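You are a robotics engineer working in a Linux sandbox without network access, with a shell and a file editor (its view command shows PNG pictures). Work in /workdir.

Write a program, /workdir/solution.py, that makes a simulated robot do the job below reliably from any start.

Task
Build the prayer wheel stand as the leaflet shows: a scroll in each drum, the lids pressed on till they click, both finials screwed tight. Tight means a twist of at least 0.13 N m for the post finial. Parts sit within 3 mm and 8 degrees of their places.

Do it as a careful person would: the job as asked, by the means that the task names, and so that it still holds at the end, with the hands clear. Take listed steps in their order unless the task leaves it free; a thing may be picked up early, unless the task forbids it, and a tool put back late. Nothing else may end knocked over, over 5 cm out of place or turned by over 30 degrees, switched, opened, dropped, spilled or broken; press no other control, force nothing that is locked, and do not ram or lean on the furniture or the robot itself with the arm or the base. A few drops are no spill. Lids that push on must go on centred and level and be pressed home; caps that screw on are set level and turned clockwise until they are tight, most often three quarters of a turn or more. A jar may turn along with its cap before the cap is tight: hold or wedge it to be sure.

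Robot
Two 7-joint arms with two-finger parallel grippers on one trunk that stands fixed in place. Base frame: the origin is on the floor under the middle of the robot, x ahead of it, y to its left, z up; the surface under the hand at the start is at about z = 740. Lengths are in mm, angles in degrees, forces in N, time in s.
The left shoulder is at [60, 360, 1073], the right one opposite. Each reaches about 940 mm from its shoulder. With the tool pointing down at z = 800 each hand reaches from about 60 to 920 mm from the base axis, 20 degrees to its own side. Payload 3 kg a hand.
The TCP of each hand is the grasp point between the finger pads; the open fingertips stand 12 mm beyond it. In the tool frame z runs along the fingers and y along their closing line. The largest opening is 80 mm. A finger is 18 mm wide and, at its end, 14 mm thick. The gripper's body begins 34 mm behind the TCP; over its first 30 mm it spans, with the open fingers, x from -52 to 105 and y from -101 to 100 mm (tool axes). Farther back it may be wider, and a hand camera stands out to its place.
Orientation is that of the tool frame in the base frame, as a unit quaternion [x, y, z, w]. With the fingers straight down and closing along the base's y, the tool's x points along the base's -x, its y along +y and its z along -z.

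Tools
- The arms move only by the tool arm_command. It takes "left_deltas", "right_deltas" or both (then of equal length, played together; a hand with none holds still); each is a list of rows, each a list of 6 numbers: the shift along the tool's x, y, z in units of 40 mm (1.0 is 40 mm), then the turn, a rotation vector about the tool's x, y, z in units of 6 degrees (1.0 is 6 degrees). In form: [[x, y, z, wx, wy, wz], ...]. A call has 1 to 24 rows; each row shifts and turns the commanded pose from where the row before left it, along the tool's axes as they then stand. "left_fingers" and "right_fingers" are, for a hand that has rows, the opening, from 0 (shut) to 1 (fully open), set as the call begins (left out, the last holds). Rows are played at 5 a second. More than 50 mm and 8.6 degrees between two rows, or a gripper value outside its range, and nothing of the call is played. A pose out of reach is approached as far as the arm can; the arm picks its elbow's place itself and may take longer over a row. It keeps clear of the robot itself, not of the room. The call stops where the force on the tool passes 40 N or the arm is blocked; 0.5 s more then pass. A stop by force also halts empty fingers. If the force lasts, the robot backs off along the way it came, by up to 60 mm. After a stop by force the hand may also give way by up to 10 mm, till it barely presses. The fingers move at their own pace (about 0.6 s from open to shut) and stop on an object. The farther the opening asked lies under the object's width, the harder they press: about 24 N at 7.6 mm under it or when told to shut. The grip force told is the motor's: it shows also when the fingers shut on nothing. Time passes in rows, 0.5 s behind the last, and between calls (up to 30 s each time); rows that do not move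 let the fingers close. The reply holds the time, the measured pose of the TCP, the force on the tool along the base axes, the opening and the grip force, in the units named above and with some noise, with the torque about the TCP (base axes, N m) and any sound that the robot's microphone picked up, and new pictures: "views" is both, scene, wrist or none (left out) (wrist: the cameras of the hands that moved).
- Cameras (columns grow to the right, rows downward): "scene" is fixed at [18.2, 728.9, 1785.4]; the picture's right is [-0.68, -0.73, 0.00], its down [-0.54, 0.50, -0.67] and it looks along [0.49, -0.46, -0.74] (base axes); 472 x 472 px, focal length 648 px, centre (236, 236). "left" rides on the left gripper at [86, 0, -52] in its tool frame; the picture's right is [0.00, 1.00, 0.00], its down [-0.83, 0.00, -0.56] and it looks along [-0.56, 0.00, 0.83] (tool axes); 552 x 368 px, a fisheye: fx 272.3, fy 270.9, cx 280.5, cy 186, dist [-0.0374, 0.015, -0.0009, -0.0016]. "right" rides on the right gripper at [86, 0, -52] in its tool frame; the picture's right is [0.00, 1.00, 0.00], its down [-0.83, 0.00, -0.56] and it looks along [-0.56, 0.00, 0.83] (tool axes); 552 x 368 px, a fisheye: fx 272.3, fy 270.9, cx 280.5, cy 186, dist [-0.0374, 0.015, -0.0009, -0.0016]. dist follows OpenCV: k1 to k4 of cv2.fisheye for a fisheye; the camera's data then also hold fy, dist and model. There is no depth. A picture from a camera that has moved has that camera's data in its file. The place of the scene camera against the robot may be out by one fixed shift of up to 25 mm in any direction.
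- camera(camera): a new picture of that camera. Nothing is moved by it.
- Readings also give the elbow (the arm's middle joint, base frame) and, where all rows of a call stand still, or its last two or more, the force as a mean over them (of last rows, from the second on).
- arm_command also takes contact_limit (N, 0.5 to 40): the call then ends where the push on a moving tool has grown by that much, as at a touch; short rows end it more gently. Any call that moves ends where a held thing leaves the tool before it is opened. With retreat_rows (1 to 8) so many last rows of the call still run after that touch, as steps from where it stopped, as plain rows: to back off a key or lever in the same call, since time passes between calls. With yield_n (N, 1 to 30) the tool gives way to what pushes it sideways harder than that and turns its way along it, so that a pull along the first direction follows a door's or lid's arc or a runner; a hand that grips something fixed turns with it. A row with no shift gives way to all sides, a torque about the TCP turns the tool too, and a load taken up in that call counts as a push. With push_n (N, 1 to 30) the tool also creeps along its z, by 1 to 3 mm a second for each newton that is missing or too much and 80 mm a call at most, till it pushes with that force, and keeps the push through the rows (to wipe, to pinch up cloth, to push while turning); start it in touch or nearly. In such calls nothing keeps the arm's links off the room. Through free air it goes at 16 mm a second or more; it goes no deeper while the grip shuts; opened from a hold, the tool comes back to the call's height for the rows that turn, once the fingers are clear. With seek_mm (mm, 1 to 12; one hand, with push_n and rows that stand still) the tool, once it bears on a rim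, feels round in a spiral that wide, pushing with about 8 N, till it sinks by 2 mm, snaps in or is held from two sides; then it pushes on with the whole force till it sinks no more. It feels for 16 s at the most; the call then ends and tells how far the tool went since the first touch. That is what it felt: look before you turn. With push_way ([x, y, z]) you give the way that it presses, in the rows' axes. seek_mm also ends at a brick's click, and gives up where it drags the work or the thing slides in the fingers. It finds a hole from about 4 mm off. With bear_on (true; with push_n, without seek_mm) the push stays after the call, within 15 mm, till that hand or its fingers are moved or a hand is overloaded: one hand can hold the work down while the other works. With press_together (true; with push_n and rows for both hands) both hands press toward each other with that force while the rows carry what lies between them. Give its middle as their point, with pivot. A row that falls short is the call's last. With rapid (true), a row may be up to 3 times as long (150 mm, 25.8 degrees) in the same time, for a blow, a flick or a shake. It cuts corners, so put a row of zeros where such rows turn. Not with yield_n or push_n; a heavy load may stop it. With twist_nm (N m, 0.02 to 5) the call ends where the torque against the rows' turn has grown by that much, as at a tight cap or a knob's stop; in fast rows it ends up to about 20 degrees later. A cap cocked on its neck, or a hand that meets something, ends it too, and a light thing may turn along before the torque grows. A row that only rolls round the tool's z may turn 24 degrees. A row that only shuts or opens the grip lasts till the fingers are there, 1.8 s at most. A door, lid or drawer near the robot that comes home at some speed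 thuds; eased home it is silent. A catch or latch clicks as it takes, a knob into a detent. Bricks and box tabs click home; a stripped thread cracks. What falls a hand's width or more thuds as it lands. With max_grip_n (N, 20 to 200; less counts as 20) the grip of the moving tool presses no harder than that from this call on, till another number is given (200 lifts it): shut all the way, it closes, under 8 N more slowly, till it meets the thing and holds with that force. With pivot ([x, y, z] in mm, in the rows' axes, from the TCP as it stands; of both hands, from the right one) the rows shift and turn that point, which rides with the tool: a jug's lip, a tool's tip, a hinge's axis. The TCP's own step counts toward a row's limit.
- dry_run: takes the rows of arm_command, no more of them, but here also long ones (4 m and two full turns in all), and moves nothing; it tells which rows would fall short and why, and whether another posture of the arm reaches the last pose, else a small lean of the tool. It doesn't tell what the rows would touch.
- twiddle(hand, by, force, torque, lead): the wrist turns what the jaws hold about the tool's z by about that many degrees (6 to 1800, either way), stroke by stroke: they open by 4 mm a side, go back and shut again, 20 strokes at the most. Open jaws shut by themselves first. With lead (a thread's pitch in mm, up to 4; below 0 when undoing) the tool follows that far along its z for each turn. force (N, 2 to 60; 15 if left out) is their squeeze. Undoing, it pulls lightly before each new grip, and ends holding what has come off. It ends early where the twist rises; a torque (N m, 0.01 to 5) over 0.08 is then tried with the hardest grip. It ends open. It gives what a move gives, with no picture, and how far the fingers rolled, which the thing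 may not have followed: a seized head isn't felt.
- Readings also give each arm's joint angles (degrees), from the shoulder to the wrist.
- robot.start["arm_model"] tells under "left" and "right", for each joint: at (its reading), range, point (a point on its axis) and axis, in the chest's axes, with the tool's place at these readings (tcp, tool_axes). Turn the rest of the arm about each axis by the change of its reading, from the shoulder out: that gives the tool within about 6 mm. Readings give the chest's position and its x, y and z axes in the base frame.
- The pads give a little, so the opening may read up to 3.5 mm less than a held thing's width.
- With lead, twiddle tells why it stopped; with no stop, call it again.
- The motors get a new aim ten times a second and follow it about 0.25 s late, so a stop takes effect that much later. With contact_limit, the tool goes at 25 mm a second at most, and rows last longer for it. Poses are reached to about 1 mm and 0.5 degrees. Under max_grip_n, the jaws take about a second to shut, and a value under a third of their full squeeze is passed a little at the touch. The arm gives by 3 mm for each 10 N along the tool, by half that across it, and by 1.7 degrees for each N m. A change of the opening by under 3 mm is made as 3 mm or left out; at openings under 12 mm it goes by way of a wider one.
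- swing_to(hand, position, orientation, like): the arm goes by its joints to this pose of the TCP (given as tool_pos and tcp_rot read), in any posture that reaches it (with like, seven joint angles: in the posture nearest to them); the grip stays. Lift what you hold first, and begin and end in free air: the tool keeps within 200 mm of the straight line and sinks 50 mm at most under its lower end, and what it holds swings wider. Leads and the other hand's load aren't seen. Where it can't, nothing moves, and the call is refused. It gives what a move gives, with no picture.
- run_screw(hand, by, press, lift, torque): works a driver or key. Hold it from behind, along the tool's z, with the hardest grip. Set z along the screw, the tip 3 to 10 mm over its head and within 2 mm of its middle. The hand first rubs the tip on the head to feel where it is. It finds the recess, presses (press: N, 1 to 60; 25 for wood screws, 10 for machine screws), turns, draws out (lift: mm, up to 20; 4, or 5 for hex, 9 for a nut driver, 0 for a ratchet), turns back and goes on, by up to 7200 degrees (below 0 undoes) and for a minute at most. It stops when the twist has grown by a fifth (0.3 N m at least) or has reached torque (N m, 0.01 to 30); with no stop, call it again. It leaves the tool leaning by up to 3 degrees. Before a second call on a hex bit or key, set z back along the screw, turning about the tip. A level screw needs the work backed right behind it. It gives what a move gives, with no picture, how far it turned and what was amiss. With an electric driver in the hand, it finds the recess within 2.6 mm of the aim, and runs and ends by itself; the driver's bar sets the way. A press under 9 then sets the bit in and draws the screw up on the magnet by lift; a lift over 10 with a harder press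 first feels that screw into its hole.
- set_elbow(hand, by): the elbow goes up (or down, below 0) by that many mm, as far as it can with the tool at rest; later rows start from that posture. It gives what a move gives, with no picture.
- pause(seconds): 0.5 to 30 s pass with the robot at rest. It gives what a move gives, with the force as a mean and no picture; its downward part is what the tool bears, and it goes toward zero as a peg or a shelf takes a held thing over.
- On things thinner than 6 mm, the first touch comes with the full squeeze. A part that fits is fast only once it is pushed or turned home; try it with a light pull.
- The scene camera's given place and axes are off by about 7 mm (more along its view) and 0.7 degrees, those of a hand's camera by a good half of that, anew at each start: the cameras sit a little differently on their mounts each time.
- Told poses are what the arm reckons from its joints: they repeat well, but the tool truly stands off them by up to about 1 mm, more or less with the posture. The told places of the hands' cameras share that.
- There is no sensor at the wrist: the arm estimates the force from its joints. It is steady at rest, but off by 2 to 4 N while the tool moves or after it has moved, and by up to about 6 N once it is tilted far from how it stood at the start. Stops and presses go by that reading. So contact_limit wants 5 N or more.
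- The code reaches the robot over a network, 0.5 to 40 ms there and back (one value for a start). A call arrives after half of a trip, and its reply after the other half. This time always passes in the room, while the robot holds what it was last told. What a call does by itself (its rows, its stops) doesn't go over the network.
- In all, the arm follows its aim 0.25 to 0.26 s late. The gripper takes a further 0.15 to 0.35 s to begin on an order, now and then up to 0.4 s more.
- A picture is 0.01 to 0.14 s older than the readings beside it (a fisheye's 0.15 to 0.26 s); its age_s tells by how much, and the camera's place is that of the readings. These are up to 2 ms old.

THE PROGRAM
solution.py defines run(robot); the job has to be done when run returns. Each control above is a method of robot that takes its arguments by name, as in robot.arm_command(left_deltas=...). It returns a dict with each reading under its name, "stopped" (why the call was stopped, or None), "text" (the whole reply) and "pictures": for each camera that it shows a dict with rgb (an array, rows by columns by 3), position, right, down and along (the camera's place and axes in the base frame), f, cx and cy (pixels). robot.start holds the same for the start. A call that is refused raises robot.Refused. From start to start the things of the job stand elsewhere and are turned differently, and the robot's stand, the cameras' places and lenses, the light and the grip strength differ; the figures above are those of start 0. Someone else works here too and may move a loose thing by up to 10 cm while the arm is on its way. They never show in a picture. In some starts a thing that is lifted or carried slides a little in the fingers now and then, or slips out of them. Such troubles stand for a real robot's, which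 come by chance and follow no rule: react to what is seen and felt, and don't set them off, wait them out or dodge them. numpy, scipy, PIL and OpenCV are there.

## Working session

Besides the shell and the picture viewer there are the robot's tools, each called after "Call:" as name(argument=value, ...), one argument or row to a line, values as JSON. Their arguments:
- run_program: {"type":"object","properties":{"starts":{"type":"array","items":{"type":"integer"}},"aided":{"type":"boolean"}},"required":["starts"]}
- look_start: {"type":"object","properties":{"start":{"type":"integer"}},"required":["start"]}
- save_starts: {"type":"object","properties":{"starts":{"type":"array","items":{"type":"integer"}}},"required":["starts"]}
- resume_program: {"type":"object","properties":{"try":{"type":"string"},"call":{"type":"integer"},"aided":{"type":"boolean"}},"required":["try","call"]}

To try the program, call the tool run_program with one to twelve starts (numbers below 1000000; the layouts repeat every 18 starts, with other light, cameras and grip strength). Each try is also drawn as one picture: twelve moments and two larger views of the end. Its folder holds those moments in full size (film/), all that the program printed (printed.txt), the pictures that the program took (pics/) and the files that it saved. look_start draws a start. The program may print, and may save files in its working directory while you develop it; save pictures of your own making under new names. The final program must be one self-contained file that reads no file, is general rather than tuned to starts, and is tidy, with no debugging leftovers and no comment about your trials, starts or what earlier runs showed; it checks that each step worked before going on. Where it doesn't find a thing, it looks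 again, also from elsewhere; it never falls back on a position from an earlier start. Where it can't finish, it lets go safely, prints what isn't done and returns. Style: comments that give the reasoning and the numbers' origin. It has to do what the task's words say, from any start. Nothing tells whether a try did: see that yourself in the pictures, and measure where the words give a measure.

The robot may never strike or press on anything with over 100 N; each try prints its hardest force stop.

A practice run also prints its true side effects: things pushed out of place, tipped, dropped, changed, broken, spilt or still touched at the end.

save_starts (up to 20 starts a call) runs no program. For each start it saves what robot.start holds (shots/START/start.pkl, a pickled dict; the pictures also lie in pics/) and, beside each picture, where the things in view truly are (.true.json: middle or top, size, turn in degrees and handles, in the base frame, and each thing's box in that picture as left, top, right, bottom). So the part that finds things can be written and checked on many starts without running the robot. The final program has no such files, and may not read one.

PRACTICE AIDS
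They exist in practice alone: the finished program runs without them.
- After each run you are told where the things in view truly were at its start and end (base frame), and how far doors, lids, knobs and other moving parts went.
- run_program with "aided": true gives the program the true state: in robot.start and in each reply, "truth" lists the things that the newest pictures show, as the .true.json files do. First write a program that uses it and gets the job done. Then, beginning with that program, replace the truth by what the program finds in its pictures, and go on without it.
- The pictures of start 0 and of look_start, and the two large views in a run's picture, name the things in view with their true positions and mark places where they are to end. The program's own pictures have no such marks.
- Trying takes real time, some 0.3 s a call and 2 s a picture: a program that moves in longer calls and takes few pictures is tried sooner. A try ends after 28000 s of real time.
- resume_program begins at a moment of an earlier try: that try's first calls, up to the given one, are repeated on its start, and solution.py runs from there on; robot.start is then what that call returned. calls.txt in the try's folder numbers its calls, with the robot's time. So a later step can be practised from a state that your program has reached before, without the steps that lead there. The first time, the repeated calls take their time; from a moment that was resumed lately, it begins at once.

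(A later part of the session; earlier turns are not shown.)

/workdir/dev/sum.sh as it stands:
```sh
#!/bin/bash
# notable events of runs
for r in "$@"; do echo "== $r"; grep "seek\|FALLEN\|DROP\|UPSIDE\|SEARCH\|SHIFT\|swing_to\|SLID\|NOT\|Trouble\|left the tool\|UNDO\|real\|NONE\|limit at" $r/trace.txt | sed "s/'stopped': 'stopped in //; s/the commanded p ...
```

Call:
run_program(
  starts=[10,11,12],
  aided=true,
)

```text
start 10: the program ran to its end; ended at 1246 s after 549 calls; force stops 0; side effects: none; picture: runs/027_start10/film.png
truly, at the start (base frame, mm): shell bearing ring middle [564.0, 14.0, 744.0], turned 178.0 degrees; blue prayer drum middle [794.0, 472.0, 765.0], turned 48.0 degrees; mantra scroll middle [698.0, 482.0, 760.0], turned 85.0 degrees; shell bearing ring middle [683.0, -342.0, 744.0], turned -88.0 degrees; red prayer drum middle [634.0, 564.0, 765.0], turned -78.0 degrees; mantra scroll middle [757.0, 139.0, 760.0], turned -107.0 degrees; shell bearing ring middle [790.0, -283.0, 744.0], turned -12.0 degrees; green prayer drum middle [492.0, 19.0, 765.0], turned -163.0 degrees; mantra scroll middle [528.0, 482.0, 760.0], turned 151.0 degrees; top beam middle [550.0, 223.0, 747.0], turned -93.0 degrees; drum lid middle [580.0, -155.0, 753.0], turned 10.0 degrees; drum lid middle [557.0, -243.0, 753.0], turned -37.0 degrees; drum lid middle [665.0, -452.0, 753.0], turned -88.0 degrees; post finial middle [523.0, -330.0, 753.0], turned -173.0 degrees; post finial middle [459.0, -315.0, 753.0], turned -109.0 degrees; wheel stand base middle [650.0, 50.0, 805.0], turned -90.0 degrees
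truly, at the end (base frame, mm): shell bearing ring middle [654.0, 47.0, 766.0], turned 119.0 degrees; blue prayer drum middle [794.0, 472.0, 765.0], turned 48.0 degrees; mantra scroll middle [698.0, 482.0, 760.0], turned 85.0 degrees; shell bearing ring middle [653.0, 83.0, 766.0], turned -38.0 degrees; red prayer drum middle [634.0, 564.0, 765.0], turned -78.0 degrees; mantra scroll middle [761.0, 280.0, 760.0], turned -112.0 degrees; shell bearing ring middle [654.0, 118.0, 766.0], turned 32.0 degrees; green prayer drum middle [492.0, 19.0, 765.0], turned -163.0 degrees; mantra scroll middle [528.0, 482.0, 760.0], turned 151.0 degrees; top beam middle [550.0, 223.0, 747.0], turned -93.0 degrees; drum lid middle [580.0, -155.0, 753.0], turned 10.0 degrees; drum lid middle [557.0, -243.0, 753.0], turned -37.0 degrees; drum lid middle [665.0, -452.0, 753.0], turned -88.0 degrees; post finial middle [523.0, -330.0, 753.0], turned -173.0 degrees; post finial middle [459.0, -315.0, 753.0], turned -109.0 degrees; wheel stand base middle [654.0, 47.0, 805.0], turned -90.0 degrees
#50 Trouble with the ring: dropped on purpose.
#145 Trouble with the ring: no ring can be taken.
#189 Trouble with the ring: no ring can be taken.
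#233 Trouble with the ring: no ring can be taken.
#275 Trouble with the ring: no ring can be taken.
#546 Trouble with the ring: no ring can be taken.
#549 Not mounted: ring, blue drum, red drum, green drum, scroll, scroll, scroll, lid, lid, lid, beam, finial, finial.

start 11: the program ran to its end; ended at 2131 s after 968 calls; force stops 0; side effects: none; picture: runs/027_start11/film.png
truly, at the start (base frame, mm): shell bearing ring middle [500.0, 160.0, 744.0], turned -29.0 degrees; blue prayer drum middle [533.0, 413.0, 765.0], turned -75.0 degrees; mantra scroll middle [544.0, 546.0, 760.0], turned 96.0 degrees; shell bearing ring middle [485.0, 97.0, 744.0], turned 108.0 degrees; red prayer drum middle [467.0, 318.0, 765.0], turned -47.0 degrees; mantra scroll middle [676.0, 465.0, 760.0], turned -115.0 degrees; shell bearing ring middle [562.0, 102.0, 744.0], turned -10.0 degrees; green prayer drum middle [619.0, 581.0, 765.0], turned -160.0 degrees; mantra scroll middle [780.0, 495.0, 760.0], turned 53.0 degrees; top beam middle [785.0, 301.0, 747.0], turned 105.0 degrees; drum lid middle [479.0, -49.0, 753.0], turned -118.0 degrees; drum lid middle [580.0, -127.0, 753.0], turned 119.0 degrees; drum lid middle [754.0, -104.0, 753.0], turned -141.0 degrees; post finial middle [573.0, 185.0, 753.0], turned -105.0 degrees; post finial middle [560.0, -212.0, 753.0], turned 168.0 degrees; wheel stand base middle [650.0, 200.0, 805.0], turned -90.0 degrees
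truly, at the end (base frame, mm): blue prayer drum middle [650.0, 270.0, 796.0], turned -135.0 degrees; red prayer drum middle [650.0, 198.0, 796.0], turned -91.0 degrees; green prayer drum middle [650.0, 127.0, 796.0], turned -122.0 degrees; mantra scroll middle [651.0, 125.0, 795.0], turned -79.0 degrees; top beam middle [785.0, 301.0, 747.0], turned 105.0 degrees; drum lid middle [561.0, 152.0, 755.0], turned -9.0 degrees; drum lid middle [650.0, 270.0, 829.0], turned 113.0 degrees; drum lid middle [650.0, 198.0, 829.0], turned -164.0 degrees; post finial middle [564.0, 181.0, 750.0], turned -157.0 degrees; post finial middle [560.0, -212.0, 753.0], turned 168.0 degrees; wheel stand base middle [650.0, 198.0, 805.0], turned -90.0 degrees
#48 Trouble with the ring: dropped on purpose.
#219 Trouble with the green drum: dropped on purpose.
#302 Trouble with the scroll: dropped on purpose.
#381 Trouble with the scroll: the left hand was stopped: stopped in row 7 (left hand): the held thing left the tool; the commanded pose is now the measured
#597 Trouble with the lid: dropped on purpose.
#735 Trouble with the lid: no lid can be taken.
#779 Trouble with the lid: no lid can be taken.
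#824 Trouble with the lid: no lid can be taken.
#869 Trouble with the lid: no lid can be taken.
#963 Trouble with the lid: no lid can be taken.
#968 Not mounted: lid, beam, finial, finial.

start 12: the program ran to its end; ended at 3715 s after 1694 calls; force stops 0; side effects: pw lid0 on the floor; picture: runs/027_start12/film.png
truly, at the start (base frame, mm): shell bearing ring middle [578.0, -58.0, 744.0], turned 16.0 degrees; blue prayer drum middle [722.0, 564.0, 765.0], turned -155.0 degrees; mantra scroll middle [825.0, 444.0, 760.0], turned 114.0 degrees; shell bearing ring middle [744.0, -190.0, 744.0], turned -44.0 degrees; red prayer drum middle [518.0, 480.0, 765.0], turned 95.0 degrees; mantra scroll middle [744.0, 269.0, 760.0], turned -97.0 degrees; shell bearing ring middle [557.0, 30.0, 744.0], turned 114.0 degrees; green prayer drum middle [457.0, 222.0, 765.0], turned 140.0 degrees; mantra scroll middle [808.0, 535.0, 760.0], turned 64.0 degrees; top beam middle [534.0, 214.0, 747.0], turned -88.0 degrees; drum lid middle [460.0, 110.0, 753.0], turned 16.0 degrees; drum lid middle [742.0, 21.0, 753.0], turned 92.0 degrees; drum lid middle [481.0, -165.0, 753.0], turned 50.0 degrees; post finial middle [642.0, -64.0, 753.0], turned 156.0 degrees; post finial middle [579.0, -119.0, 753.0], turned -110.0 degrees; wheel stand base middle [650.0, 250.0, 805.0], turned -90.0 degrees
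truly, at the end (base frame, mm): blue prayer drum middle [646.0, 327.0, 796.0], turned 141.0 degrees; mantra scroll middle [650.0, 183.0, 795.0], turned -158.0 degrees; red prayer drum middle [649.0, 256.0, 796.0], turned 26.0 degrees; green prayer drum middle [649.0, 184.0, 796.0], turned 71.0 degrees; top beam middle [533.0, 214.0, 747.0], turned -88.0 degrees; drum lid middle [649.0, 256.0, 829.0], turned 48.0 degrees; drum lid middle [646.0, 327.0, 829.0], turned 51.0 degrees; post finial middle [642.0, -64.0, 753.0], turned 156.0 degrees; post finial middle [579.0, -119.0, 753.0], turned -110.0 degrees; wheel stand base middle [648.0, 255.0, 805.0], turned -89.0 degrees
#81 Trouble with the ring: dropped on purpose.
#238 Trouble with the green drum: dropped on purpose.
#320 Trouble with the scroll: the left hand was stopped: stopped in row 6 (left hand): the held thing left the tool; the commanded pose is now the measured
#370 Trouble with the scroll: the left hand was stopped: stopped in row 9 (left hand): the held thing left the tool; the commanded pose is now the measured
#445 Trouble with the scroll: dropped on purpose.
#859 Trouble with the scroll: it does not get into the hand.
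#1184 Trouble with the scroll: it does not get into the hand.
#1515 Trouble with the lid: dropped on purpose.
#1559 Trouble with the lid: no lid can be taken.
#1604 Trouble with the lid: no lid can be taken.
#1646 Trouble with the lid: no lid can be taken.
#1691 Trouble with the lid: no lid can be taken.
#1694 Not mounted: lid, beam, finial, finial.
```

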